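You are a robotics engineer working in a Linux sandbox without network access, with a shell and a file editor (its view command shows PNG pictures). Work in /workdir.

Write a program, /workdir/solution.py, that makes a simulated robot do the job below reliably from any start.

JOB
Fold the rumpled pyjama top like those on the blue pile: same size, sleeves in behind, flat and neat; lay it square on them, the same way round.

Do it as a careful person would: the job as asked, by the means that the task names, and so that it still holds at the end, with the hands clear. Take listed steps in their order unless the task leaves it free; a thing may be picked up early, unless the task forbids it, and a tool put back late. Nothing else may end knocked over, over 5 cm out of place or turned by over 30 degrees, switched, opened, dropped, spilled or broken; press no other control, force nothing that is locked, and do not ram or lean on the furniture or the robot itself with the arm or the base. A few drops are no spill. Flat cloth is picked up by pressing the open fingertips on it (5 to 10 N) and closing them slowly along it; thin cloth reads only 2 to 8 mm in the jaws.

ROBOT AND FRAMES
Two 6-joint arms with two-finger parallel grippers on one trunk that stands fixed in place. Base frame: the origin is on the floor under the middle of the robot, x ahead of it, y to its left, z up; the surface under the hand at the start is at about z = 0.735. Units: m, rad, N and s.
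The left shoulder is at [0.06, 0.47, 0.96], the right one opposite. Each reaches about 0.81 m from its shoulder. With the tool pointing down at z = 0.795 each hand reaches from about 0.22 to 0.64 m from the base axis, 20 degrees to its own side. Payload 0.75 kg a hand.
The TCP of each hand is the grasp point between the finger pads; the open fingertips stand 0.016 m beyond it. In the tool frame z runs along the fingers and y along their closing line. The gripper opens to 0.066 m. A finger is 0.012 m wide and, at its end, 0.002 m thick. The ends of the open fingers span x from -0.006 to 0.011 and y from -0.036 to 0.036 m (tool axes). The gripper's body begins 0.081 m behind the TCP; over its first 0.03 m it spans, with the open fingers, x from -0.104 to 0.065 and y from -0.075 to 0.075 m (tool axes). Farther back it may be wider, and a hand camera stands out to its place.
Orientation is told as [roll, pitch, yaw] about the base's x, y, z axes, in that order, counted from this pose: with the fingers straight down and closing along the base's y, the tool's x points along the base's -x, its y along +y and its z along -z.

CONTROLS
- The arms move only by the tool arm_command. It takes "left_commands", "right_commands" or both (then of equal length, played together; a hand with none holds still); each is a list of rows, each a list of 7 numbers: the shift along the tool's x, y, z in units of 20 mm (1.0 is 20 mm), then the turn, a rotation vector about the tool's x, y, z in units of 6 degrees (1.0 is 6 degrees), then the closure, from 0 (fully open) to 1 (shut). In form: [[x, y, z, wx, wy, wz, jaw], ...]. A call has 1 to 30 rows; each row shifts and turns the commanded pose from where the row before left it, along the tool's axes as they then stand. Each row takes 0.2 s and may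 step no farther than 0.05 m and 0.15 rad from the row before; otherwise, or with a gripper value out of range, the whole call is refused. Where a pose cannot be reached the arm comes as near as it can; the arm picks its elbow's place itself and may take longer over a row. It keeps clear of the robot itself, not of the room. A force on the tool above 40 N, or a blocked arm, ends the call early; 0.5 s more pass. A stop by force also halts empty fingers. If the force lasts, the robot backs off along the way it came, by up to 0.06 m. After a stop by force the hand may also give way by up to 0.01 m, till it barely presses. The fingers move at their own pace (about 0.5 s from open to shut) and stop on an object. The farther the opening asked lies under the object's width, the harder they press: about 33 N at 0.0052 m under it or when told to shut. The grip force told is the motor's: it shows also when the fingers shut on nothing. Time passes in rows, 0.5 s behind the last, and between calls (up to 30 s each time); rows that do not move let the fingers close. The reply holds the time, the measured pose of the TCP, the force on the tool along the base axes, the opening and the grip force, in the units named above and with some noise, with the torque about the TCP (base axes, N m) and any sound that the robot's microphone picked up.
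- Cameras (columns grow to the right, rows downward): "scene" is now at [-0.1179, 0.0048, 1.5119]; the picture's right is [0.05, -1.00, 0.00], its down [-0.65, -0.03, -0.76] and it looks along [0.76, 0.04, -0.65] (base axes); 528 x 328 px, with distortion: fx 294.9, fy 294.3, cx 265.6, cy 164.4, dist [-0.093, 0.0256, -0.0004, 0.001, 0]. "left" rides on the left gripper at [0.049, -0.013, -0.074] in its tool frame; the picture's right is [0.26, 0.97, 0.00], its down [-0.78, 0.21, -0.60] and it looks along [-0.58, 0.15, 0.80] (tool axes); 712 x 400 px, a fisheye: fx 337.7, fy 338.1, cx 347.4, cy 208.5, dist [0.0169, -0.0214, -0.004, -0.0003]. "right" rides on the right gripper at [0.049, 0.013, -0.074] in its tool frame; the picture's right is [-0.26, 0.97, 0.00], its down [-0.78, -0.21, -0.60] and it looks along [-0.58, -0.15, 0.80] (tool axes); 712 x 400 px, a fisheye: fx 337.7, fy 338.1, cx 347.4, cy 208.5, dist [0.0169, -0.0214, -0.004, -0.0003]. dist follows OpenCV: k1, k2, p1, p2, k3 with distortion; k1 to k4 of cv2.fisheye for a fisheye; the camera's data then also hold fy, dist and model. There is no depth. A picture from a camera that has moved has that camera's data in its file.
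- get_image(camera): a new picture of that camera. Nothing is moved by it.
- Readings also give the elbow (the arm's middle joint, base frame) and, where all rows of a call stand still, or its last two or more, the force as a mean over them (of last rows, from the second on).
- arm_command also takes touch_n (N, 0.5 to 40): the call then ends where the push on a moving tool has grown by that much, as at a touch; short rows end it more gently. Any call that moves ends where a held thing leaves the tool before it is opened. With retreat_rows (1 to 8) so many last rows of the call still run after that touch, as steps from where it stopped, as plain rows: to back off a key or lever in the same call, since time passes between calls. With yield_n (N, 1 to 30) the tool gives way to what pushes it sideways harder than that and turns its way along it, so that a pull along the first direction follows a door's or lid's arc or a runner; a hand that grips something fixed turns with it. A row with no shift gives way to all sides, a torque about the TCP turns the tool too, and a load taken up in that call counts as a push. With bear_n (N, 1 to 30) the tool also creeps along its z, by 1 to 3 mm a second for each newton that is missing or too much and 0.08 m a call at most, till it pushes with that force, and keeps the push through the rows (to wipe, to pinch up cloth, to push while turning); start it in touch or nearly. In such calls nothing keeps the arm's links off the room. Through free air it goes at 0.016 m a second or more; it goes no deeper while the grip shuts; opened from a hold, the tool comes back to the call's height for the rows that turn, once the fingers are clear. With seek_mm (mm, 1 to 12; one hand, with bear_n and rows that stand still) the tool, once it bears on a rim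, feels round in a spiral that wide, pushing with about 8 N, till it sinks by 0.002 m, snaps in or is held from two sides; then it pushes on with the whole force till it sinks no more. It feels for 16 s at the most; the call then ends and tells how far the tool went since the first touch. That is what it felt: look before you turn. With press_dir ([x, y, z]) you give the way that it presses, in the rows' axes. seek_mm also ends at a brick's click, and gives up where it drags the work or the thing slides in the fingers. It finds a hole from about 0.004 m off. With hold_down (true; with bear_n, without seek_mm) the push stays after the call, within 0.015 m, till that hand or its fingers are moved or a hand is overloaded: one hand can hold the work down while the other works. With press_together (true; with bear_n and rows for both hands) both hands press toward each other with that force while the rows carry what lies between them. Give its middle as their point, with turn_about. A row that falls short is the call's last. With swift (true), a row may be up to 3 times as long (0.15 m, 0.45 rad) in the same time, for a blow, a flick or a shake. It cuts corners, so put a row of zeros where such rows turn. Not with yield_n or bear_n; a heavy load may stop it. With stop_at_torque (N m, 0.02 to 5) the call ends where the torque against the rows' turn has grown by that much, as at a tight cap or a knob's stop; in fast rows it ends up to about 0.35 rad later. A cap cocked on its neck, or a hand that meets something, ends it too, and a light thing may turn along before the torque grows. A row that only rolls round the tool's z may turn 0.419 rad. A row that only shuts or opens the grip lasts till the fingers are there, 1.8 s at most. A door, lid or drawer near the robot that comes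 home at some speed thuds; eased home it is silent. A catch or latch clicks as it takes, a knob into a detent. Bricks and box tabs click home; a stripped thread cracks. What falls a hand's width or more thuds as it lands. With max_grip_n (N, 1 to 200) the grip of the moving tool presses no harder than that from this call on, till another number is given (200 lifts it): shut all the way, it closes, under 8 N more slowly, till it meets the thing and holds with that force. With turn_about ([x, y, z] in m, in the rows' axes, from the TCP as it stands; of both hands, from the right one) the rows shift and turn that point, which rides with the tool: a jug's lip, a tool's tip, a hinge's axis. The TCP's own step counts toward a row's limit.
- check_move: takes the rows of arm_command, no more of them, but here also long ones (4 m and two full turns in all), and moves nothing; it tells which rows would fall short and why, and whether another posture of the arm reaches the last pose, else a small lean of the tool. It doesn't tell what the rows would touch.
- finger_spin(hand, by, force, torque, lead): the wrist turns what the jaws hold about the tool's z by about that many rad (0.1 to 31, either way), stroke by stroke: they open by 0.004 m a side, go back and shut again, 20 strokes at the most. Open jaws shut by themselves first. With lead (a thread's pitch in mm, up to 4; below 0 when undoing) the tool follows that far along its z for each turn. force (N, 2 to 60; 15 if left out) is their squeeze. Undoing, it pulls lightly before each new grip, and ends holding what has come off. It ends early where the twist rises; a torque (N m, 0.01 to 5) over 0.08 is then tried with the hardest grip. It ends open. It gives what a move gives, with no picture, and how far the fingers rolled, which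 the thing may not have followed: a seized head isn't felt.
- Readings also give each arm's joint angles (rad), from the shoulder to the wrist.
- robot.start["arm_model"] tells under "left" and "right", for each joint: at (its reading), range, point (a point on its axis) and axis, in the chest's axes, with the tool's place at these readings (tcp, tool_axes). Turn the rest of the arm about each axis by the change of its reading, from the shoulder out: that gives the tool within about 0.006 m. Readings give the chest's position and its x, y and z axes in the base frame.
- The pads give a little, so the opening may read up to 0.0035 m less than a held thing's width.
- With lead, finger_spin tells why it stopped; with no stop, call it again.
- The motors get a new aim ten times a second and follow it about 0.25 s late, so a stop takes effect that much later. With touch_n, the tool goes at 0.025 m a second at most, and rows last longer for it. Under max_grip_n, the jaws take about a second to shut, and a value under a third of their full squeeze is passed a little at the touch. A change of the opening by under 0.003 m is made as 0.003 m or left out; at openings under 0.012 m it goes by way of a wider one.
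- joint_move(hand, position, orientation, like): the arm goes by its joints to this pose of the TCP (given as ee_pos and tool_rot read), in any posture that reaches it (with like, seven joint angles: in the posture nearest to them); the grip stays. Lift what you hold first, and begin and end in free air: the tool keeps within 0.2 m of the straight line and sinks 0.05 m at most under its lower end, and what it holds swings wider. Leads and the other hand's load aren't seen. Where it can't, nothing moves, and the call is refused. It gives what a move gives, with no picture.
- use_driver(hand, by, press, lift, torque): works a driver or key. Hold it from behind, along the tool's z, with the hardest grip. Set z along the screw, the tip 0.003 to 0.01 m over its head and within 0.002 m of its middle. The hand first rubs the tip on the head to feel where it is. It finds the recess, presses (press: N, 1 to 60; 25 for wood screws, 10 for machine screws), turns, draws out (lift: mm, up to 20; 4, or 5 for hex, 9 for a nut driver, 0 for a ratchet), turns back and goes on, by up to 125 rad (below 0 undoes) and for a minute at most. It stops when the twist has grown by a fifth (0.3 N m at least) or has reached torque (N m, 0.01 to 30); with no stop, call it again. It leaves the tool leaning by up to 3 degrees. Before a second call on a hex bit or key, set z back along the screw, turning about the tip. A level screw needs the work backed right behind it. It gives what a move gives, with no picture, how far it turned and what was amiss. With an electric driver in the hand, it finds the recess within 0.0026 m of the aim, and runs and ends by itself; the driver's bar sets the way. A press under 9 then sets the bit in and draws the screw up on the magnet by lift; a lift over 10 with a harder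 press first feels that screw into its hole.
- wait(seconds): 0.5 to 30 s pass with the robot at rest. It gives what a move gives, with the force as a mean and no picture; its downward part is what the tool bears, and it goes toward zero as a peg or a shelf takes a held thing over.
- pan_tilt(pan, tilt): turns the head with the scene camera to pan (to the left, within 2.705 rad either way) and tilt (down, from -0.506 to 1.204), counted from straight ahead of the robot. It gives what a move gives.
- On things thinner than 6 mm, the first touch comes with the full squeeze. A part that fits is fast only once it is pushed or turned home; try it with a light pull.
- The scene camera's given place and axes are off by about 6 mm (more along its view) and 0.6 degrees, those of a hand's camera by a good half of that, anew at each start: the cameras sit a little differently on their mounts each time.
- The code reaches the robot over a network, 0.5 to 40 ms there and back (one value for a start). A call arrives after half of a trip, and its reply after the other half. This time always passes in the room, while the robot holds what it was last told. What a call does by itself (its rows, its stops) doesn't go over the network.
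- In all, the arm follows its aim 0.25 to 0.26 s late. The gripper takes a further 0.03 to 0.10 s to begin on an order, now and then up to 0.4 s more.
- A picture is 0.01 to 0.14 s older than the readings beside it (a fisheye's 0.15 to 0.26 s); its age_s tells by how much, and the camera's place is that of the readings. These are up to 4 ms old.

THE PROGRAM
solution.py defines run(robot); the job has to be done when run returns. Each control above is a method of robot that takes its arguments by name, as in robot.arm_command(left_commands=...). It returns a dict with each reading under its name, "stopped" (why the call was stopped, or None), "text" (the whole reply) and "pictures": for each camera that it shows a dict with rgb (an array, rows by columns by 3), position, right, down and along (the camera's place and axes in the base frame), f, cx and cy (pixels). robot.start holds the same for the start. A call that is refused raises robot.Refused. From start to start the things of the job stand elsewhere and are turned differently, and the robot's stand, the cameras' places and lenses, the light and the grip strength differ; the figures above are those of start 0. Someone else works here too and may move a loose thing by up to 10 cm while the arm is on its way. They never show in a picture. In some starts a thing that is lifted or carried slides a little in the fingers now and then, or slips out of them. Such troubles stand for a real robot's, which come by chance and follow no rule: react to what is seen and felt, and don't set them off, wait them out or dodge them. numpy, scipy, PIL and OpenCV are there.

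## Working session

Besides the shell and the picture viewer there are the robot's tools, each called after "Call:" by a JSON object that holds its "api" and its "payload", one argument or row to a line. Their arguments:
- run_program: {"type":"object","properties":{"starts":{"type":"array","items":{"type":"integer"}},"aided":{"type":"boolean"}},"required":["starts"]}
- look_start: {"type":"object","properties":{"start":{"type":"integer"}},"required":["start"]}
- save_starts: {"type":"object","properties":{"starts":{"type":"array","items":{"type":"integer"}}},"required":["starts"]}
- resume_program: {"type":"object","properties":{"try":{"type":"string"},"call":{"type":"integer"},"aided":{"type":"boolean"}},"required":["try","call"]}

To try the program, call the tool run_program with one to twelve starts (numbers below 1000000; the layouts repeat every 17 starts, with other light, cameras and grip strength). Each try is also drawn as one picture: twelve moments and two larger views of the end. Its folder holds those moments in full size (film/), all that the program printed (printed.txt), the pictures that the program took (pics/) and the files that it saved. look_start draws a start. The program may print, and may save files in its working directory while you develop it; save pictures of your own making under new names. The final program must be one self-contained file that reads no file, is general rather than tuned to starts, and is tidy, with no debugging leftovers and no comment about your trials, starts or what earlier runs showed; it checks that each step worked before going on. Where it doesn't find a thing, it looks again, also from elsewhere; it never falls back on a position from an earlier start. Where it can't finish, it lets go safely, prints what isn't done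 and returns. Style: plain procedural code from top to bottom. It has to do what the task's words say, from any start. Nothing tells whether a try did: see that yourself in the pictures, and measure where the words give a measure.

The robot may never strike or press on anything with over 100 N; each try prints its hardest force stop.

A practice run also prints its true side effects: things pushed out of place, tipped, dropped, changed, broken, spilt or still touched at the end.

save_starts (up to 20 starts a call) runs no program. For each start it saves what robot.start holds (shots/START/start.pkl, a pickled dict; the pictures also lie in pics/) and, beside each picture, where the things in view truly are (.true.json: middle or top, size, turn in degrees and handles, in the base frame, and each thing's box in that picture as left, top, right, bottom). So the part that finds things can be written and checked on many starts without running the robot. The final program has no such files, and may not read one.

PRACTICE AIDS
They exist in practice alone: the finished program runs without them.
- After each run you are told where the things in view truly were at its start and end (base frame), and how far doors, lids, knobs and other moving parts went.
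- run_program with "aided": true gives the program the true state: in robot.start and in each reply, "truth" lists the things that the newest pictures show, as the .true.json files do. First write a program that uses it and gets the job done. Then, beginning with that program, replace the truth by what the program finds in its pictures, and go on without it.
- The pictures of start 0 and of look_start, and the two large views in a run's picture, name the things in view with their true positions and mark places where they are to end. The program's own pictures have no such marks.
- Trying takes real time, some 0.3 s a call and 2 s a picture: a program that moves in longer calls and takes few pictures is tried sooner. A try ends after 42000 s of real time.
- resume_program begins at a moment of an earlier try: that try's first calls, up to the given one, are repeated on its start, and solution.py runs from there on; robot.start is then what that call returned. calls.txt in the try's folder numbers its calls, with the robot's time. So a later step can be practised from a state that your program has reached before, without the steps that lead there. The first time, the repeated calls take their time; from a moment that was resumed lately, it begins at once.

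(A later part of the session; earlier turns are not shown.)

View /workdir/pics/a.png

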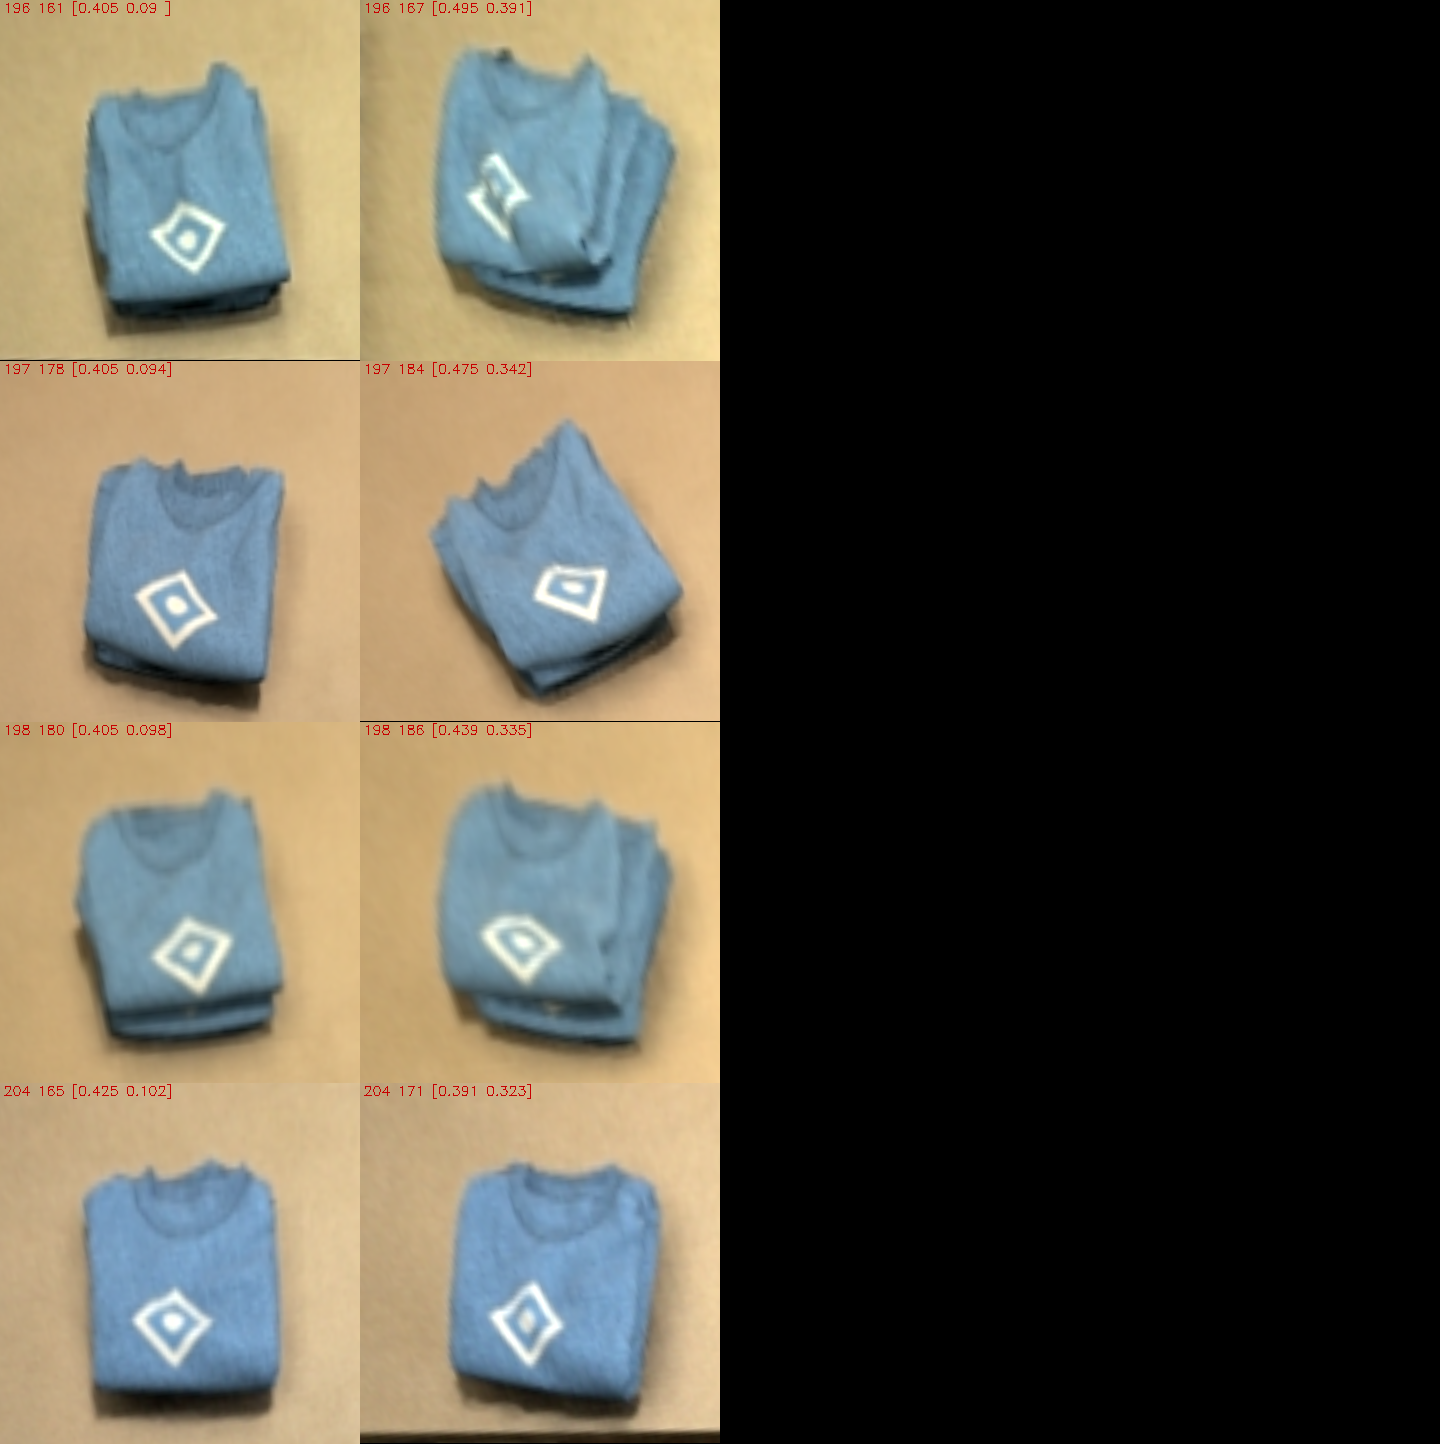

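```bash
cd /workdir/dev; cat p8_begin.py; cat truth53.py; cat held.py; cat lays.py; cat en.py
```

```text
# ---------------------------------------------------------------- the job

ATTEMPTS = 20
PATIENCE = 2000.0       # seconds after which no new attempt is begun
REDO_TIME = 800.0       # so many of them must be left to take a badly laid top off the pile again


def begin(robot):
    state.clear()
    state.update(robot=robot, reading=robot.start, cast={}, aim={}, jaw={hand: 0.0 for hand in HANDS},
                 ways={hand: np.zeros(2) for hand in HANDS}, mount=np.zeros(6), sightings=[], pile=None, home=None,
                 drawn_out=False, stacked=False)
    for hand in HANDS:
        aim_as_measured(hand)
    for camera, pic in robot.start["pictures"].items():
        learn_table_colour(dict(pic, camera=camera))


def is_neat_strip(view, fit):
    widths = widths_along(view["mask"], fit, (0.05, 0.13, 0.21, 0.3, 0.39))
    note('widths', widths, np.array(beside_collar(view["mask"], fit)))
    return (fit["score"] > 0.66 and widths[:3].min() > 0.153 and widths.min() > 0.142 and 0.162 < widths.max() < 0.2
            and np.ptp(beside_collar(view["mask"], fit)) < 0.038)


def lies_flat(view, fit):
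    note('beside', np.array(beside_collar(view["mask"], fit)), collar_middle(view["mask"], fit))
    return (fit["score"] > 0.72 and fit["scale"][1] > 0.955 and 0.072 < beside_collar(view["mask"], fit)[0] < 0.098
            and all(share > (0.3 if name == "sleeve" else 0.55) for (name, _), share in fit["shows"].items()))


def fold():
    """Turn the spread top till it lies face down with one side folded in, fold in the other side and then the hem.

    Returns the heading of its collar, or None."""
    steps = []
    for _ in range(7):
        view = survey()
        if view is None:
            break
        fit = fit_top(view["mask"], (NEAR, FAR) if fold_side in steps else (NEAR,), COLLAR_RIGHT)
        tell(fit)
        if fold_side in steps:
            step = is_neat_strip(view, fit) and fold_hem_over
        elif lies_flat(view, fit) and turn_over in steps and not face_up(view, fit):
            step = fold_side
        else:
            step = len(steps) < 4 and fit["score"] > 0.5 and fit["shows"]["shoulder", FAR] > 0.5 and turn_over
        if not step:
            break
        if step(view, fit):
            steps.append(step)
        if fold_hem_over in steps:
            return fit["angle"]
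    return None


def stack(angle):
    """Bring the folded top and the pile side by side, where both hands reach them, and lay the one on the other."""
    for _ in range(8):
        view = survey(0.014)
        if view is None:
            return False
        packet = find_packet(view["mask"], angle)
        if packet["fill"] < 0.88 or (np.abs(packet["size"] - [0.227, 0.18]) > [0.022, 0.02]).any():
            return False
        angle = packet["angle"]
        beside = {"centre": np.array([state["edge"] + 0.18, -0.135]), "angle": np.pi + 0.05}
        close = {"centre": np.array([max(state["edge"] + 0.128, CHEST_FRONT + 0.15), 0.11]), "angle": 0.0}
        if out_of_place(packet, beside, 0.035, 0.25):
            angle = (slide("right", packet, TABLE_Z + 0.01, beside) or packet)["angle"]
        elif out_of_place(state["pile"], close, 0.035, 0.25):
            slide_pile(close)
        else:
            state["print"] = print_centre(view["pic"], state["pile"], PILE_TOP)
            state["collar"] = collar_seam(*face_of(view["pic"], state["pile"], PILE_TOP))
            state["bare"] = outline_of(view["pic"], state["pile"], PILE_TOP)
            grips = state["print"] is not None and lift_packet(view, packet)
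            if grips:
                state["stacked"] = lay_on_pile(packet, grips)
                if state["stacked"]:
                    true_state('wiped')
                    smooth_out()
                return state["stacked"]
    return False


def fold_and_stack():
    """One go at the whole job, from wherever the top lies; True if it is then seen lying square on the pile."""
    if state["stacked"] and not take_off_pile():
        return False
    make_room()
    angle = fold() if spread() else None
    return angle is not None and stack(angle) and lies_square()


def carefully(step):
    """Run a step; if a move is refused or can't be worked out, lay down what the hands hold."""
    for action in (step, put_down):
        try:
            return action()
        except (state["robot"].Refused, ValueError, IndexError) as error:
            print("A step was broken off:", error)
            for hand in HANDS:
                aim_as_measured(hand)
    return None


def run(robot):
    begin(robot)
    for _ in range(ATTEMPTS):
        done = carefully(fold_and_stack)
        if done or state["reading"]["t"] > PATIENCE - REDO_TIME * state["stacked"]:
            break
    true_state('laid')
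    back = carefully(return_pile)
    true_state('end')
    if not done:
        print("Not done: the top does not lie neatly folded on the pile.")
    if not back:
        print("Not done: the pile is not seen back in its place.")
import numpy as np
T={211:([.526,.393],[.603,.472],[.624,.399],[.629,.396],[.547,.394],-82),
208:([.449,.385],[.562,.395],[.528,.338],[.544,.354],[.448,.379],-109),
196:([.499,.418],[.584,.451],[.584,.37],[.605,.396],[.496,.39],-100),
197:([.463,.327],[.503,.413],[.557,.354],[.56,.364],[.484,.345],-57),
198:([.437,.326],[.502,.356],[.52,.292],[.54,.314],[.441,.311],-98),
199:([.467,.335],[.565,.329],[.539,.277],[.553,.277],[.485,.327],-116),
201:([.552,.39],[.623,.446],[.652,.375],[.653,.414],[.561,.389],-78),
203:([.524,.363],[.609,.364],[.591,.348],[.62,.324],[.538,.359],-108),
204:([.361,.316],[.446,.315],[.449,.261],[.465,.291],[.401,.316],-92),
205:([.52,.417],[.609,.443],[.603,.367],[.628,.38],[.542,.415],-98)}
def rel(s):
    c,h0,h1,n,p,y=T[s]; a=np.radians(y+90); A=np.array([[np.cos(a),np.sin(a)],[-np.sin(a),np.cos(a)]])
    return [np.round(A@(np.array(q)-p)*1000).astype(int) for q in (c,n,h0,h1)]
if __name__=='__main__':
    for s in T: print(s,*rel(s))
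from lays import *
ims=[]
for r in sys.argv[1].split(','):
  for run in sorted(glob.glob(f'/workdir/runs/{int(r):03d}_start*')):
    for lay in lays_of(run):
        m = measure(run, lay); pile=m['pile']; state['stacked']=False
        pr=print_centre(m['a'], pile, PILE_TOP); row=[]
        for f in lay['between']:
            pic=load(f); spot=print_centre(pic,pile,PILE_TOP+BULGE)
            o=outline_of(pic,pile,PILE_TOP+0.02)*1000-m['bare']
            dark=1-sample(pic,lit_pixels(pic),map_points(0.8))[np.linalg.norm(MAP_XY-pile['centre']-[0.17,0.09],axis=-1)<0.06].mean()
            if spot is None or dark<0.3: continue
            over=np.maximum(o,0); aside=np.array([over[1, 1:3].mean() - over[3, 4:6].mean(), over[1, 4:].mean() - over[3, :3].mean()])
            print(run[-3:],f[-13:-10],'held  print',(np.array(box_coordinates(pr,pile['angle'],spot))*1000).round(),'aside',aside.round(),'L',o[1].round().astype(int),'R',o[3,::-1].round().astype(int))
            row.append((f,pic))
        o=m['over']; print(run[-3:],lay['check'][-13:-10],'CHECK print',m['print'] is not None and m['print'].round(),'collar',m['collar'].round(),'L',o[1].round().astype(int),'R',o[3,::-1].round().astype(int))
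        if len(row)>1:
            for f,pic in [(lay['bare'],m['a'])]+row[:1]+row[-1:]+[(lay['check'],m['pic'])]:
                im=pile_view(pic,pile,PILE_TOP+0.015); cv2.putText(im,run[-3:]+' '+f[-13:-10],(3,12),0,0.45,(200,0,0)); ims.append(im)
sheet(ims,4)
# helper: for every lay of a run: (survey picture before the lift, held pictures, check picture)
from tst import *
import tst; tst.note = lambda *a: None
def arms_away(pic):
    return sample(pic, lit_pixels(pic), map_points(0.78)[100:280, 200:450]).mean() > 0.97
def lays_of(run):
    cache = '/tmp/lays_' + os.path.basename(run) + '.pkl'
    if os.path.exists(cache): return pickle.load(open(cache, 'rb'))
    setup_run(run); state.update(stacked=False, pile=None); out = []; cur = None
    for f in sorted(glob.glob(run + '/pics/*_scene.png'))[1:]:
        pic = load(f)
        if abs(pic['along'][2] + np.sin(0.85)) > 0.03: continue
        if not arms_away(pic):
            if cur: cur['between'].append(f)
            continue
        blue = sample(pic, blueness(pic), map_points(0.76)) > 0.6
        near = lambda c: blue[np.linalg.norm(MAP_XY - c, axis=-1) < 0.07].mean()
        pile_near, packet = near([0.41, 0.1]) > 0.6 and blue[MAP_XY[..., 1] > 0.27].mean() < 0.01, near([0.44, -0.135]) > 0.6
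        if pile_near and packet: cur = dict(bare=f, between=[])
        elif pile_near and cur: out.append(dict(cur, check=f)); cur = None
        else: cur = None
    pickle.dump(out, open(cache, 'wb'))
    return out
def measure(run, lay):
    setup_run(run); state.update(stacked=False, pile={'centre': np.array([0.4, 0.1]), 'angle': 0.0})
    a, pic = load(lay['bare']), load(lay['check'])
    locate_pile(a); pile = state['pile']
    pr, col, bare = print_centre(a, pile, PILE_TOP), collar_seam(*face_of(a, pile, PILE_TOP)), outline_of(a, pile, PILE_TOP)
    state['stacked'] = True
    spot = print_centre(pic, pile, PILE_TOP + BULGE); face = face_of(pic, pile, PILE_TOP + BULGE / 2); seam, collar = collar_seam(*face)
    return dict(a=a, pic=pic, pile=pile, print=None if spot is None or pr is None else np.array(box_coordinates(pr, pile['angle'], spot)) * 1000, collar=(collar - col[1]) * 1000, seam=seam / col[0],
                over=(outline_of(pic, pile, pile_top()) - bare) * 1000, bare=bare * 1000, crease=creased_area(*face) * 1e6)
def pile_view(pic, pile, z, r=0.16, cell=0.001):
    g = np.stack(np.meshgrid(np.arange(r, -r, -cell), np.arange(r, -r, -cell), indexing='ij'), -1)
    p = pile['centre'] + g @ np.stack([direction(pile['angle']), direction(pile['angle'] + np.pi / 2)])
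    im = sample(pic, pic['rgb'], np.dstack([p, np.full(g.shape[:2], z)]))
    im = np.clip(im * min(2.2, 200 / np.percentile(im, 85)), 0, 255).astype(np.uint8).copy()
    h = np.round((r - PILE_SIZE[::-1] / 2) / cell).astype(int); H = np.round((r + PILE_SIZE[::-1] / 2) / cell).astype(int)
    cv2.rectangle(im, tuple(h.tolist()), tuple(H.tolist()), (255, 0, 0), 1)
    return im
if __name__ == '__main__':
    ims = []
    for run in sorted(glob.glob(f'/workdir/runs/{int(sys.argv[1]):03d}_start*')):
        for lay in lays_of(run):
            m = measure(run, lay)
            print(run[-3:], lay['check'][-13:-10], len(lay['between']), 'print', m['print'] is not None and m['print'].round(), 'collar', m['collar'].round(), round(m['seam'], 2), 'crease', round(m['crease']), 'over', m['over'].mean(axis=1).round(), m['over'].max(axis=1).round())
            if not ims: ims.append(pile_view(m['a'], m['pile'], PILE_TOP))
            im = pile_view(m['pic'], m['pile'], PILE_TOP + 0.015); cv2.putText(im, run[-3:] + ' ' + lay['check'][-13:-10], (3, 12), 0, 0.45, (200, 0, 0)); ims.append(im)
    sheet(ims, 5)
# en.py RUN [START] : last scene pictures around the pile
from tst import *
ims=[]
for run in sorted(glob.glob(f'/workdir/runs/{int(sys.argv[1]):03d}_start'+(sys.argv[2] if len(sys.argv)>2 else '*'))):
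    setup_run(run); state.update(stacked=True,pile=None)
    fs=sorted(glob.glob(run+'/pics/*_scene.png'))
    c=find_pile(load(fs[-1]))['centre']
    for f in fs[-(int(sys.argv[3]) if len(sys.argv)>3 else 1):]:
        im=top_view(load(f),None,0.79,(c[0]-0.18,c[0]+0.18),(c[1]-0.18,c[1]+0.18),0.001).copy(); cv2.putText(im,run[-3:]+' '+f[-13:-10],(3,12),0,0.45,(200,0,0)); ims.append(im)
sheet(ims,4)
```

```bash
cd /workdir/dev; python3 en.py 53; cp ../pics/a.png ../pics/b.png; python3 en.py 52; for s in 196 198 204 197 211 208; do echo == $s; tail -14 ../runs/053_start$s/calls.txt | cut -c1-260; done; ls ../runs/053_start196 ../runs/053_start196/film
```

```text
(1083, 1444, 3)
(1083, 1444, 3)
== 196
131 221.7 s arm_command
132 223.0 s arm_command
133 225.0 s arm_command
134 226.9 s arm_command
135 228.2 s arm_command
136 231.5 s arm_command
137 231.5 s get_image
138 231.7 s get_image
139 235.2 s arm_command
140 235.2 s get_image
141 240.8 s arm_command
142 242.1 s arm_command
143 244.6 s arm_command
144 244.6 s get_image
== 198
149 259.4 s arm_command
150 260.5 s arm_command
151 262.5 s arm_command
152 264.5 s arm_command
153 265.6 s arm_command
154 268.9 s arm_command
155 268.9 s get_image
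156 269.1 s get_image
157 272.7 s arm_command
158 272.7 s get_image
159 277.3 s arm_command
160 278.6 s arm_command
161 281.1 s arm_command
162 281.1 s get_image
== 204
136 234.3 s arm_command
137 235.4 s arm_command
138 237.4 s arm_command
139 239.3 s arm_command
140 240.4 s arm_command
141 243.6 s arm_command
142 243.6 s get_image
143 243.9 s get_image
144 247.6 s arm_command
145 247.6 s get_image
146 251.8 s arm_command
147 253.1 s arm_command
148 255.3 s arm_command
149 255.3 s get_image
== 197
149 252.2 s arm_command
150 253.3 s arm_command
151 255.3 s arm_command
152 257.2 s arm_command
153 258.6 s arm_command
154 261.7 s arm_command
155 261.8 s get_image
156 262.0 s get_image
157 265.9 s arm_command
158 265.9 s get_image
159 270.5 s arm_command
160 271.9 s arm_command
161 274.1 s arm_command
162 274.1 s get_image
== 211
1400 2000.1 s get_image
1401 2000.4 s get_image
1402 2004.0 s arm_command
1403 2004.0 s get_image
1404 2009.4 s arm_command
1405 2010.8 s arm_command
1406 2013.2 s arm_command
1407 2013.2 s get_image
1408 2016.5 s arm_command
1409 2016.5 s get_image
1410 2018.9 s arm_command
1411 2020.2 s arm_command
1412 2022.6 s arm_command
1413 2022.6 s get_image
== 208
142 233.5 s arm_command
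143 234.6 s arm_command
144 236.5 s arm_command
145 238.4 s arm_command
146 239.6 s arm_command
147 242.8 s arm_command
148 242.8 s get_image
149 243.0 s get_image
150 246.5 s arm_command
151 246.5 s get_image
152 251.5 s arm_command
153 252.9 s arm_command
154 255.0 s arm_command
155 255.1 s get_image
../runs/053_start196:
calls.txt
film
film.png
pics
printed.txt
solution.py

../runs/053_start196/film:
00_0s.png
01_16s.png
02_46s.png
03_57s.png
04_79s.png
05_103s.png
06_132s.png
07_148s.png
08_166s.png
09_190s.png
10_232s.png
11_245s.png
```

View /workdir/pics/b.png

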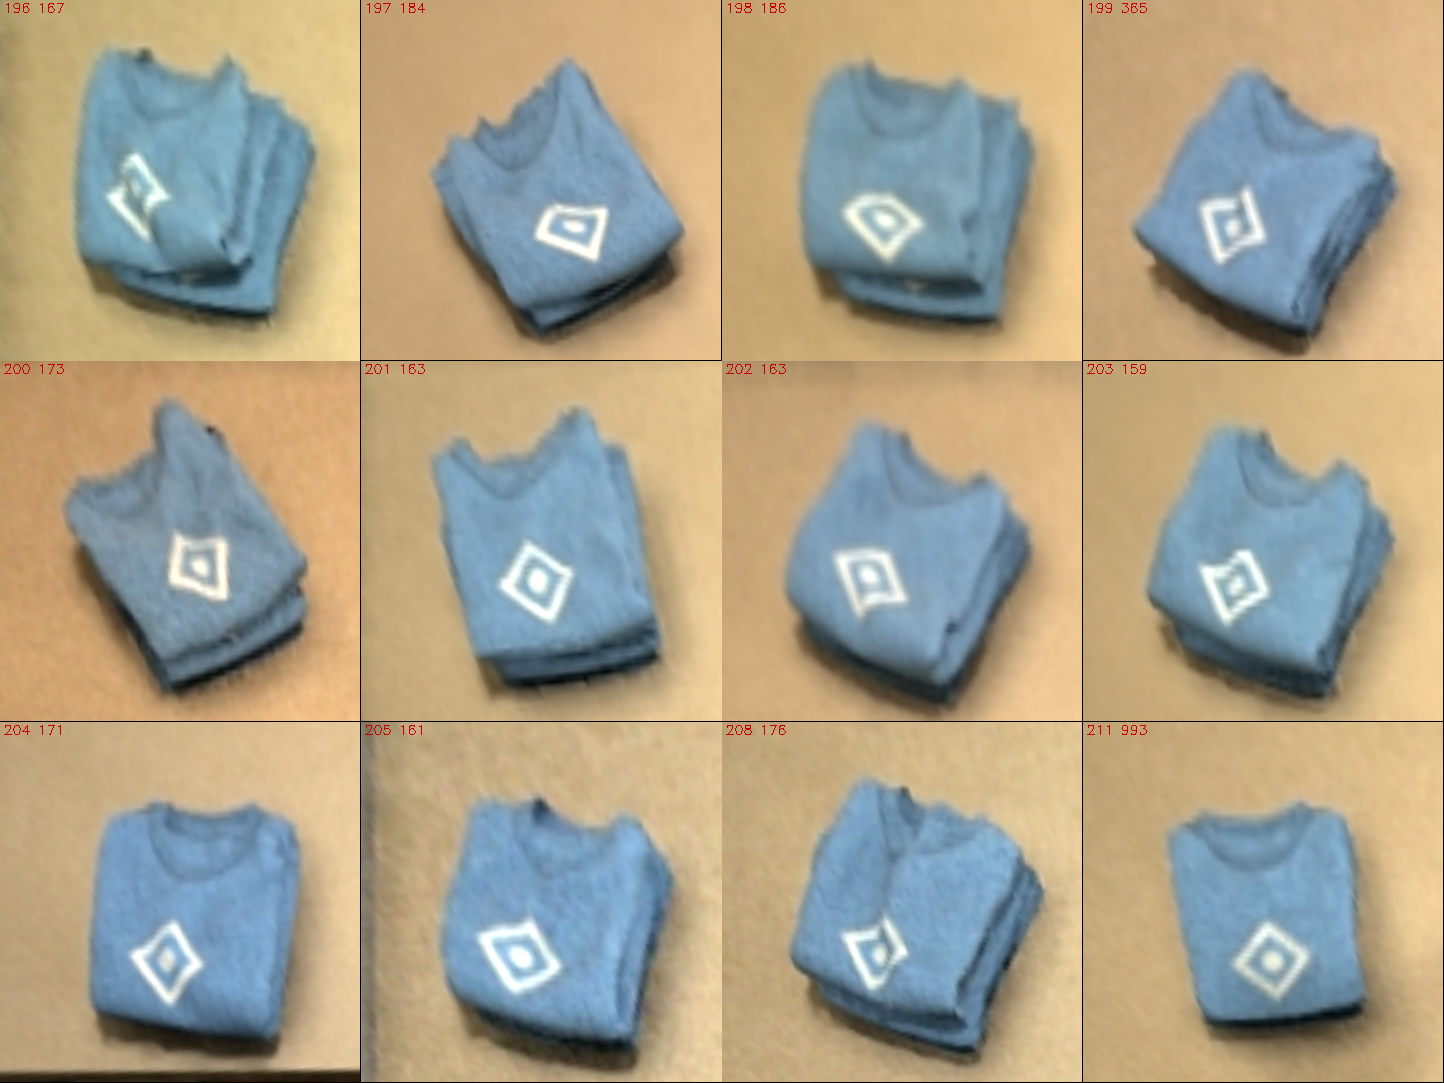

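View /workdir/pics/a.png

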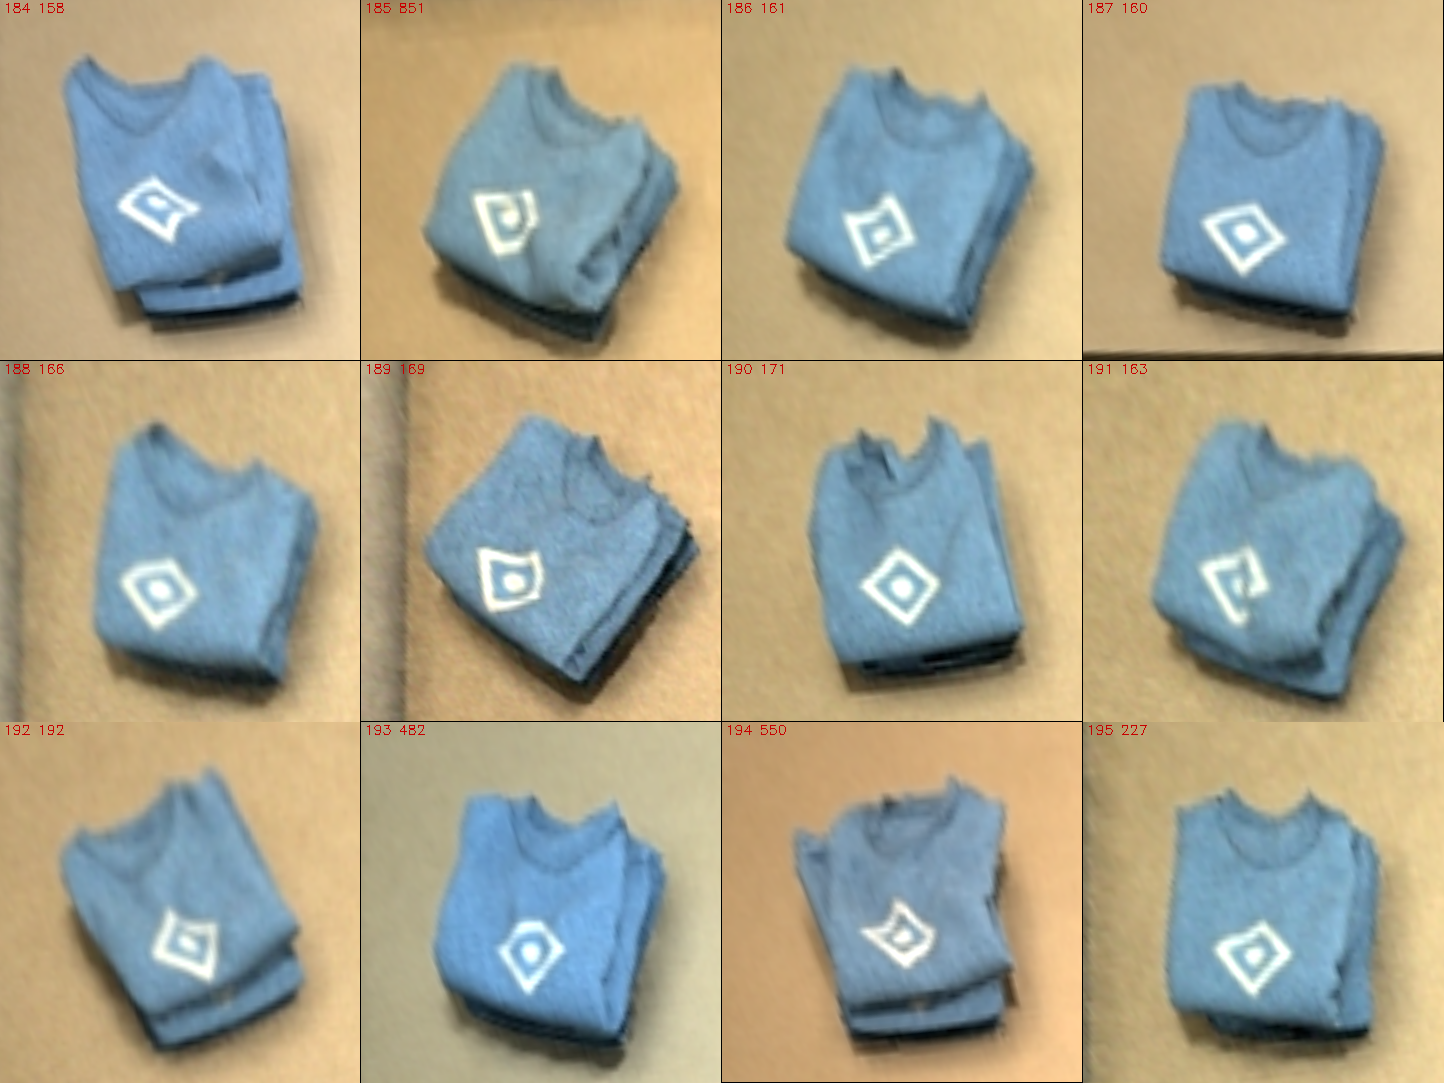

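```bash
cd /workdir/dev; python3 held.py 53; cat p1_core.py
```

```text
196 141 held  print [-13.  10.] aside [0. 6.] L [-24  -6  -2   5   7   7   3] R [-26 -12  -9  -6  -4  -2   0]
196 146 held  print [-2.  1.] aside [1. 2.] L [-2 -5  2  6  7  6  0] R [-10  -7  -7  -3  -1   3   5]
196 160 CHECK print [-5. -1.] collar [1. 9.] L [-2  0  6  8  8  6  1] R [-3 -2 -2 -1  1  4  6]
197 156 held  print [-17.   6.] aside [2. 3.] L [-26 -12   3   4   4   4   4] R [-38 -30  -5  -1   1   1   1]
197 160 held  print [8. 6.] aside [ 2. -3.] L [-12   2   3   5   4   2   1] R [-24  -3   1   5   8   9  -4]
197 165 held  print [-3.  5.] aside [-1. -3.] L [-30  -3  -1   2   4   4   4] R [-34 -24   1   5   7   7   7]
197 177 CHECK print [-14.  -4.] collar [-18. -17.] L [-10   1   3   4   4   5   5] R [3 5 6 7 9 9 9]
198 167 held  print [ -5. -16.] aside [ 1. -3.] L [-20  -9   1   7   3  -2  -3] R [-27  -9  -7  -3   3   8   1]
198 179 CHECK print [ -3. -12.] collar [-3. -1.] L [ 0  3  9  8  1 -1 -2] R [-2 -1 -2  1  4  8 -1]
199 142 held  print [3. 0.] aside [ 0. -6.] L [-28  -7  -5  -2  -3  -4  -4] R [-10  -6  -5   2   8  11  -1]
199 146 held  print [-19.   2.] aside [ 0. -3.] L [-26  -9  -6   2   4   3   0] R [-28 -12  -5  -3   3   8   6]
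199 151 held  print [-3.  3.] aside [ 0. -5.] L [-28  -6  -3   1   1   1   0] R [-32  -4  -3   2   6   7   5]
199 164 CHECK print [-4. -1.] collar [  3. -24.] L [-8 -3  1  2  2  2  2] R [7 3 2 5 8 7 5]
199 342 held  print [11. -1.] aside [0. 2.] L [-28  -5  -3   1   3   2   2] R [-28  -6  -3  -1   0   0  -2]
199 347 held  print [ 2. -2.] aside [0. 0.] L [-18  -5  -5   1   4   3   1] R [-22 -17  -6  -5   1   2   4]
199 358 CHECK print [-1. -4.] collar [ 8. -8.] L [-6 -2 -1  2  4  3  2] R [ 0 -2 -2 -2  0  2  3]
200 154 held  print [-2.  3.] aside [ 0. -6.] L [-30  -9  -7  -5  -6  -6  -5] R [-30  -6  -1   0   7  10  -2]
200 166 CHECK print [-5. -5.] collar [-10.  16.] L [ 0  2  0  0 -4 -4 -4] R [-4  2  4  8 11 12 12]
201 139 held  print [-18.  12.] aside [ 0. 10.] L [-22  -6  -2   8  10  13   9] R [-26 -21  -5  -2   0   0   0]
201 144 held  print [1. 8.] aside [1. 3.] L [ 1 -4  2  7  6  6  5] R [-24  -5  -1   1   2   2   3]
201 156 CHECK print [-2.  7.] collar [5. 7.] L [ 0 -2  6  8  6  8  7] R [ 1  1 -1  0  2  2  3]
202 156 CHECK print [-4.  1.] collar [-4. -1.] L [-4 -4 -3 -1  0  0 -1] R [0 4 3 7 8 7 5]
203 138 held  print [-0.  4.] aside [ 0. -4.] L [-2 -4 -3 -1 -1  0  2] R [-30 -11  -8  -2   2   6   6]
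203 152 CHECK print [-5. -3.] collar [ 2. -4.] L [-8 -2  1  1  0  2  3] R [ 1  0 -1  0  2  6  6]
204 141 held  print [-2. 30.] aside [ 7. 16.] L [-14   4  10  14  16  18  18] R [-24 -16  -8  -2   0   2   2]
204 146 held  print [-12.  18.] aside [2. 1.] L [-20  -4   4   4   6   8  10] R [-16 -12  -4   4   8   8   6]
204 151 held  print [-6. 14.] aside [ 2. -2.] L [-10  -2   4   4   6   7   6] R [-11  -2   0   6  10   9   8]
204 164 CHECK print [-11.  11.] collar [ -5. -10.] L [8 6 6 4 4 6 6] R [4 4 6 8 8 9 6]
205 140 held  print [-9. 18.] aside [7. 3.] L [-4  5  9  9  8  7  4] R [-27 -10  -3   0   1   4   5]
205 154 CHECK print [-12.  14.] collar [-6. -6.] L [-2 -1  5  6  6  6  3] R [3 4 4 4 4 5 6]
208 169 CHECK print [-8.  1.] collar [ 3. 12.] L [10 13 13  7  2  2  1] R [ 2 -2 -2 -1  0  3 -1]
211 430 CHECK print [-6.  7.] collar [-16.  -5.] L [2 4 6 8 4 2 0] R [-8  0  2  2  6  6 -4]
(1920, 1280, 3)
"""Spread a rumpled pyjama top, fold it like those on the pile and lay it on them."""
import cv2
import numpy as np
from scipy import ndimage, optimize
from scipy.spatial.transform import Rotation

HANDS = ("left", "right")
SIDE = {"left": 1.0, "right": -1.0}
OTHER = {"left": "right", "right": "left"}
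SHOULDER = {"left": np.array([0.06, 0.47, 0.96]), "right": np.array([0.06, -0.47, 0.96])}
TOOL_DOWN = np.diag([-1.0, 1.0, -1.0])
UP = np.array([0.0, 0.0, 1.0])
FINGERTIP = np.array([0.0025, 0.0, 0.016])      # between the ends of the fingers, in the tool's axes
TOOL_LENGTH = 0.2       # wrist to TCP
ARM_LENGTH = 0.606      # shoulder to wrist
LEAST_BEND = 0.244      # half of what the elbow is kept bent
LEAST_RISE = 0.2        # of the upper arm
TCP_REACH = 0.765
MOST_ROLL = 2.88        # of the last joint
CHEST_FRONT = 0.25      # the hands have to stay ahead of this
FULL_OPENING = 0.066
TABLE_Z = 0.735

CELL = 0.002            # the map of the table: rows run along x, columns along y
MAP_X = np.arange(0.16, 0.92, CELL)
MAP_Y = np.arange(-0.50, 0.66, CELL)
MAP_XY = np.stack(np.meshgrid(MAP_X, MAP_Y, indexing="ij"), axis=-1)

state = {}


# ---------------------------------------------------------------- geometry

def unit(v):
    return np.asarray(v, float) / (np.linalg.norm(v) + 1e-12)


def heading(v):
    return np.arctan2(v[1], v[0])


def direction(angle):
    return np.array([np.cos(angle), np.sin(angle)])


def wrap(angle):
    return (angle + np.pi) % (2 * np.pi) - np.pi


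def at(xy, z):
    return np.array([xy[0], xy[1], z])


def arm_heading(hand, point):
    return heading(np.asarray(point)[:2] - SHOULDER[hand][:2])


def tool_axes(hand, point, angles):
    """The tool's axes from its outward tilt, sideways lean and twist, all counted from the arm's own plane."""
    tilt, lean, twist = angles
    turn = Rotation.from_euler("z", arm_heading(hand, point)) * Rotation.from_euler("YXZ", [-tilt, lean, twist])
    return turn.as_matrix() @ TOOL_DOWN


def tool_angles(hand, point, axes):
    turn = Rotation.from_euler("z", -arm_heading(hand, point)) * Rotation.from_matrix(axes @ TOOL_DOWN)
    return turn.as_euler("YXZ") * [-1, 1, 1]


def posture(hand, point, tilt, lean):
    """How much farther out the wrist could go, and how far it bends down from the forearm."""
    offset = point - SHOULDER[hand]
    out = np.hypot(np.linalg.norm(offset[:2]) - TOOL_LENGTH * np.sin(tilt) * np.cos(lean), TOOL_LENGTH * np.sin(lean))
    rise = offset[2] + TOOL_LENGTH * np.cos(tilt) * np.cos(lean)
    stretch, slope = np.hypot(out, rise), np.arctan2(rise, out)
    forearm = slope - np.arccos(np.minimum(stretch / ARM_LENGTH, 1.0))
    return ARM_LENGTH * np.cos(np.maximum(LEAST_BEND, LEAST_RISE - slope)) - stretch, forearm + np.pi / 2 - tilt


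def possible_tilts(hand, point, lean):
    """The tilts at which neither the elbow nor the wrist is nearly straight."""
    tilts = np.arange(-0.9, 2.3, 0.002)
    spare, bend = posture(hand, point, tilts, lean)
    return tilts[(spare >= 0) & (np.hypot(bend, lean) >= 0.25) & (bend >= 0) & (bend <= 2.1)]


def within_reach(hand, point, angles):
    """The nearest pose that the arm takes with ease and without winding up its wrist."""
    offset = point - SHOULDER[hand]
    for reach in np.arange(TCP_REACH, 0.7, -0.002):
        point = SHOULDER[hand] + offset * min(1.0, reach / np.linalg.norm(offset))
        if len(possible_tilts(hand, point, 0.0)):
            break
    for lean in np.linspace(angles[1], 0.0, 41):
        tilts = possible_tilts(hand, point, lean)
        if len(tilts):
            break
    tilt = np.clip(angles[0], tilts[0], tilts[-1]) if len(tilts) else angles[0]
    bend = posture(hand, point, tilt, lean)[1]
    wound = np.arctan2(np.sin(lean) * np.cos(bend), np.sin(bend)) + lean / 2
    return point, np.array([tilt, lean, np.clip(angles[2], -MOST_ROLL - wound, MOST_ROLL - wound)])


def tilted(tilt):
    return np.array([tilt, 0.0, 0.0])


def leaning(hand, point, yaw, lean):
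    """The angles of a tool that is turned by yaw and whose fingers then lean along a level vector, by its length."""
    turn = Rotation.from_rotvec([lean[1], -lean[0], 0.0]) * Rotation.from_euler("z", yaw)
    return tool_angles(hand, point, turn.as_matrix() @ TOOL_DOWN)


# ---------------------------------------------------------------- motion

def measured(hand):
    reading = state["reading"]
    turn = Rotation.from_euler("xyz", reading[hand + "_tool_rot"]).as_matrix()
    return np.array(reading[hand + "_ee_pos"]), turn @ TOOL_DOWN


def aim_as_measured(hand):
    point, axes = measured(hand)
    state["aim"][hand] = (point, tool_angles(hand, point, axes))


def place(hand):
    return state["aim"][hand][0]


def angles_of(hand):
    return state["aim"][hand][1]


def holding(hand, thickness=0.0006):
    return state["jaw"][hand] == 1.0 and thickness < state["reading"][hand + "_width"] < 0.025


def closure(opening):
    return 1.0 - opening / FULL_OPENING


def arm_angles(hand, point, angles):
    """How steeply the upper arm rises, and how much more steeply the forearm does."""
    wrist = point - TOOL_LENGTH * tool_axes(hand, point, angles)[:, 2] - SHOULDER[hand]
    half_bend = np.arccos(min(np.linalg.norm(wrist) / ARM_LENGTH, 1.0))
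    return np.array([np.arctan2(wrist[2], np.hypot(wrist[0], wrist[1])) + half_bend, -2 * half_bend])


def with_lead(hand, point, angles):
    """The pose to command for this one: the shoulder and the elbow sag, and lag by their friction the way they turn."""
    axes, (upper, bend), ways = tool_axes(hand, point, angles), arm_angles(hand, point, angles), state["ways"][hand]
    ahead = at(direction(arm_heading(hand, point - TOOL_LENGTH * axes[:, 2])), 0.0)
    out = ARM_LENGTH / 2 * (np.cos(upper) + np.cos(upper + bend))
    elbow = SHOULDER[hand] + ARM_LENGTH / 2 * (np.cos(upper) * ahead + np.sin(upper) * UP)
    for joint, lead in ((elbow, 0.007 + 0.01 * ways[1]),
                        (SHOULDER[hand], 0.058 * out - 0.007 + (0.012 + 0.022 * out) * ways[0])):
        turn = Rotation.from_rotvec(lead * np.cross(ahead, UP)).as_matrix()
        point, axes = joint + turn @ (point - joint), turn @ axes
    return point, axes


def rows_for(paths, pressing):
    """The rows that take the hands through their paths; a step that the lead makes too long is split."""
    rows = {hand: [] for hand in paths}
    for waypoints in zip(*paths.values()):
        steps = {}
        for hand, (point, angles, jaw) in zip(paths, waypoints):
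            start, axes = with_lead(hand, *state["aim"][hand])
            if not pressing:
                turning = arm_angles(hand, point, angles) - arm_angles(hand, *state["aim"][hand])
                state["ways"][hand] = np.clip(state["ways"][hand] + turning / 0.003, -1, 1)
            state["aim"][hand], state["jaw"][hand] = (point, angles), jaw
            end, end_axes = with_lead(hand, point, angles)
            steps[hand] = axes.T @ (end - start), Rotation.from_matrix(axes.T @ end_axes).as_rotvec()
        parts = 1 + int(max(max(np.linalg.norm(shift) / 0.0499, np.linalg.norm(turn) / 0.149)
                            for shift, turn in steps.values()))
        for hand, (shift, turn) in steps.items():
            for part in range(parts):
                turned_back = Rotation.from_rotvec(-turn * part / parts)
                row = np.hstack([turned_back.apply(shift) / 0.02, turn / np.radians(6)]) / parts
                rows[hand].append(row.tolist() + [float(state["jaw"][hand])])
    return rows


def play(paths, **options):
    """Run through the (point, angles, closure) of the hands' paths, a row for each; True if all were run."""
    rows = rows_for(paths, "bear_n" in options)
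    for first in range(0, max(map(len, rows.values())), 30):
        commands = {hand + "_commands": rows[hand][first:first + 30] for hand in paths}
        reply = state["reading"] = state["robot"].arm_command(**commands, **options)
        if reply["stopped"] or "out of reach" in reply["text"]:
            for hand in paths:
                aim_as_measured(hand)
                state["ways"][hand] = np.full(2, -0.8)      # no lead: the commanded pose is now the measured one
            return False
    if "bear_n" in options:
        for hand in paths:
            state["aim"][hand] = (at(place(hand), measured(hand)[0][2]), angles_of(hand))
    return True


def follow(*legs, step=0.047, rest=0, **options):
    """Move through waypoints; each leg maps a hand to (point, angles) or (point, angles, closure)."""
    hands = [hand for hand in HANDS if any(hand in leg for leg in legs)]
    last = {hand: np.hstack([*state["aim"][hand], state["jaw"][hand]]) for hand in hands}
    paths = {hand: [] for hand in hands}
    for leg in legs:
        fine, effort = {}, np.zeros(60)
        for hand in hands:
            goal = last[hand].copy()
            if hand in leg:
                goal[:4 + len(leg[hand])] = np.hstack(leg[hand])
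            fine[hand] = np.linspace(last[hand], goal, 61)
            for row in fine[hand][1:]:
                row[:3], row[3:6] = within_reach(hand, row[:3], row[3:6])
            turns = Rotation.from_matrix([tool_axes(hand, row[:3], row[3:6]) for row in fine[hand]])
            effort = np.max([effort, np.linalg.norm(np.diff(fine[hand][:, :3], axis=0), axis=1) / step,
                             (turns[:-1].inv() * turns[1:]).magnitude() / 0.135], axis=0)
            last[hand] = fine[hand][-1]
        effort = np.append(0.0, np.cumsum(effort + 1e-6))
        for mark in np.linspace(0, effort[-1], int(np.ceil(effort[-1])) + 1)[1:]:
            for hand in hands:
                row = np.array([np.interp(mark, effort, column) for column in fine[hand].T])
                paths[hand].append((row[:3], row[3:6], float(np.clip(row[6], 0, 1))))
    return play({hand: path + path[-1:] * rest for hand, path in paths.items()}, **options)


def take_bearings(hands):
    """Count the next moves from where the hands have really come to rest."""
    for hand in hands:
        state["aim"][hand] = (measured(hand)[0], angles_of(hand))


def settle(hands):
    """Move on by what the hands still lack of their aims."""
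    goals = {hand: state["aim"][hand] for hand in hands}
    take_bearings(hands)
    if max(np.linalg.norm(place(hand) - goals[hand][0]) for hand in hands) > 0.004:
        follow(goals)


def rise(hands, height):
    """Go up; a stop on the way is only the joints' friction, so go on after it."""
    goals = {hand: (place(hand) + height * UP, angles_of(hand)) for hand in hands}
    if not follow(goals):
        follow(goals)


def set_jaws(hands, *closures, **options):
    """One row for each closure, with the hands standing still."""
    return play({hand: [(*state["aim"][hand], jaw) for jaw in closures] for hand in hands}, **options)


def parked(hand):
    return np.array([0.24, SIDE[hand] * 0.50, 1.03]), tilted(0.3), 0.0


def park(hands=HANDS):
    for _ in range(3):
        if all(np.linalg.norm(place(hand) - parked(hand)[0]) < 0.04 for hand in hands):
            return
        follow({hand: parked(hand) for hand in hands}, rest=1)
        for hand in hands:
            aim_as_measured(hand)


def turn_head(pan, tilt):
    if state.get("head") != (pan, tilt):
        state["reading"] = state["robot"].pan_tilt(pan=pan, tilt=tilt)
        state["head"] = (pan, tilt)


# ---------------------------------------------------------------- pictures

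def picture(camera):
    pic = dict(state["robot"].get_image(camera=camera)["pictures"][camera])
    pic["camera"] = camera
    if camera == "scene":
        pic["given"] = dict(pic)
        pic = remounted(pic, state["mount"])
    return pic


def remounted(pic, error):
    """The picture with its camera turned and shifted on its mount."""
    axes = camera_axes(pic["given"])
    right, down, along = Rotation.from_rotvec(error[:3]).as_matrix() @ axes
    return dict(pic, right=right, down=down, along=along, position=pic["given"]["position"] + error[3:] @ axes)


def add_sighting(pic, seen, found):
    """Correct the scene camera's mount with a point that it saw at one place and a hand found at another."""
    state["sightings"].append((pic, project(pic, seen), found))

    def misfit(error):
        pixels = [(project(remounted(view, error), point) - pixel) / 1.5 for view, pixel, point in state["sightings"]]
        return np.hstack([*pixels, error[:3] / 0.012, error[3:] / 0.007])
    state["mount"] = optimize.least_squares(misfit, state["mount"], loss="soft_l1", x_scale=0.01).x


def camera_axes(pic):
    return np.stack([pic["right"], pic["down"], pic["along"]])


def project(pic, points):
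    """Pixels (column, row) of points in the base frame."""
    local = (np.asarray(points, float) - pic["position"]) @ camera_axes(pic).T
    x, y, z = local[..., 0], local[..., 1], local[..., 2]
    k = pic["dist"]
    if pic["model"] == "fisheye":
        radius = np.hypot(x, y) + 1e-9
        angle = np.minimum(np.arctan2(radius, z), 1.4)
        scale = angle * (1 + k[0] * angle ** 2 + k[1] * angle ** 4 + k[2] * angle ** 6 + k[3] * angle ** 8) / radius
        u, v = x * scale, y * scale
    else:
        x, y = x / np.maximum(z, 1e-3), y / np.maximum(z, 1e-3)
        r2 = np.minimum(x * x + y * y, 2.0)
        scale = 1 + k[0] * r2 + k[1] * r2 ** 2 + k[4] * r2 ** 3
        u = x * scale + 2 * k[2] * x * y + k[3] * (r2 + 2 * x * x)
        v = y * scale + k[2] * (r2 + 2 * y * y) + 2 * k[3] * x * y
    return np.stack([pic["f"] * u + pic["cx"], pic["fy"] * v + pic["cy"]], axis=-1)


def sample(pic, image, points, outside=0.0):
    """The image's values at the pixels of an array of points."""
    pixels = project(pic, points).astype(np.float32)
    shape = pixels.shape[:-1]
    pixels = pixels.reshape(shape[0], -1, 2)
    values = cv2.remap(image.astype(np.float32), pixels[..., 0], pixels[..., 1], cv2.INTER_LINEAR,
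                       borderValue=outside)
    return values.reshape(shape + image.shape[2:])


def map_points(z):
    return np.dstack([MAP_XY, np.full(MAP_XY.shape[:2], z)])


def hues(pic):
    """Blue against red and against green, as logarithms, and the brightness."""
    rgb = cv2.GaussianBlur(pic["rgb"].astype(np.float32), (0, 0), 0.7 if pic["camera"] == "scene" else 1.3) + 4
    return np.log(rgb[..., 2] / rgb[..., 0]), np.log(rgb[..., 2] / rgb[..., 1]), rgb.mean(axis=2)


def learn_table_colour(pic):
    """Each camera has its own colour cast; the bare table serves as its grey card."""
    values = sample(pic, np.dstack(hues(pic)), map_points(TABLE_Z)[80:280:3, 130:500:3]).reshape(-1, 3)
    values = values[values[:, 2] > 0.6 * np.percentile(values[:, 2], 90)]
    warm = values[values[:, 0] < np.percentile(values[:, 0], 20) + 0.12]
    state["cast"][pic["camera"]] = np.median(warm[:, :2], axis=0)


def blueness(pic):
    """About 0 on the table, the wall and the mat, 0.5 on the cloth's outline and 1 on the cloth."""
    red, green, _ = hues(pic)
    cast = state["cast"][pic["camera"]]
    return np.minimum((red - cast[0]) / 0.92, (green - cast[1] - 0.05) / 0.43)


def lit_pixels(pic):
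    """All but the robot's own black parts and deep shade."""
    light, fringe = hues(pic)[2], 1 if pic["camera"] == "scene" else 4
    return ndimage.binary_erosion(light > 0.28 * np.percentile(light, 90), iterations=fringe)


def cloth_pixels(pic):
    blue = blueness(pic)
    sure = ndimage.binary_opening(blue > 0.68, np.ones((2, 2)))
    shaded = ndimage.binary_opening(blue > 0.46, np.ones((3, 3)))
    return ndimage.binary_dilation(sure, iterations=25, mask=shaded)


def largest(mask):
    labels, count = ndimage.label(mask)
    return labels == 1 + np.argmax(np.bincount(labels.ravel())[1:]) if count else mask
```

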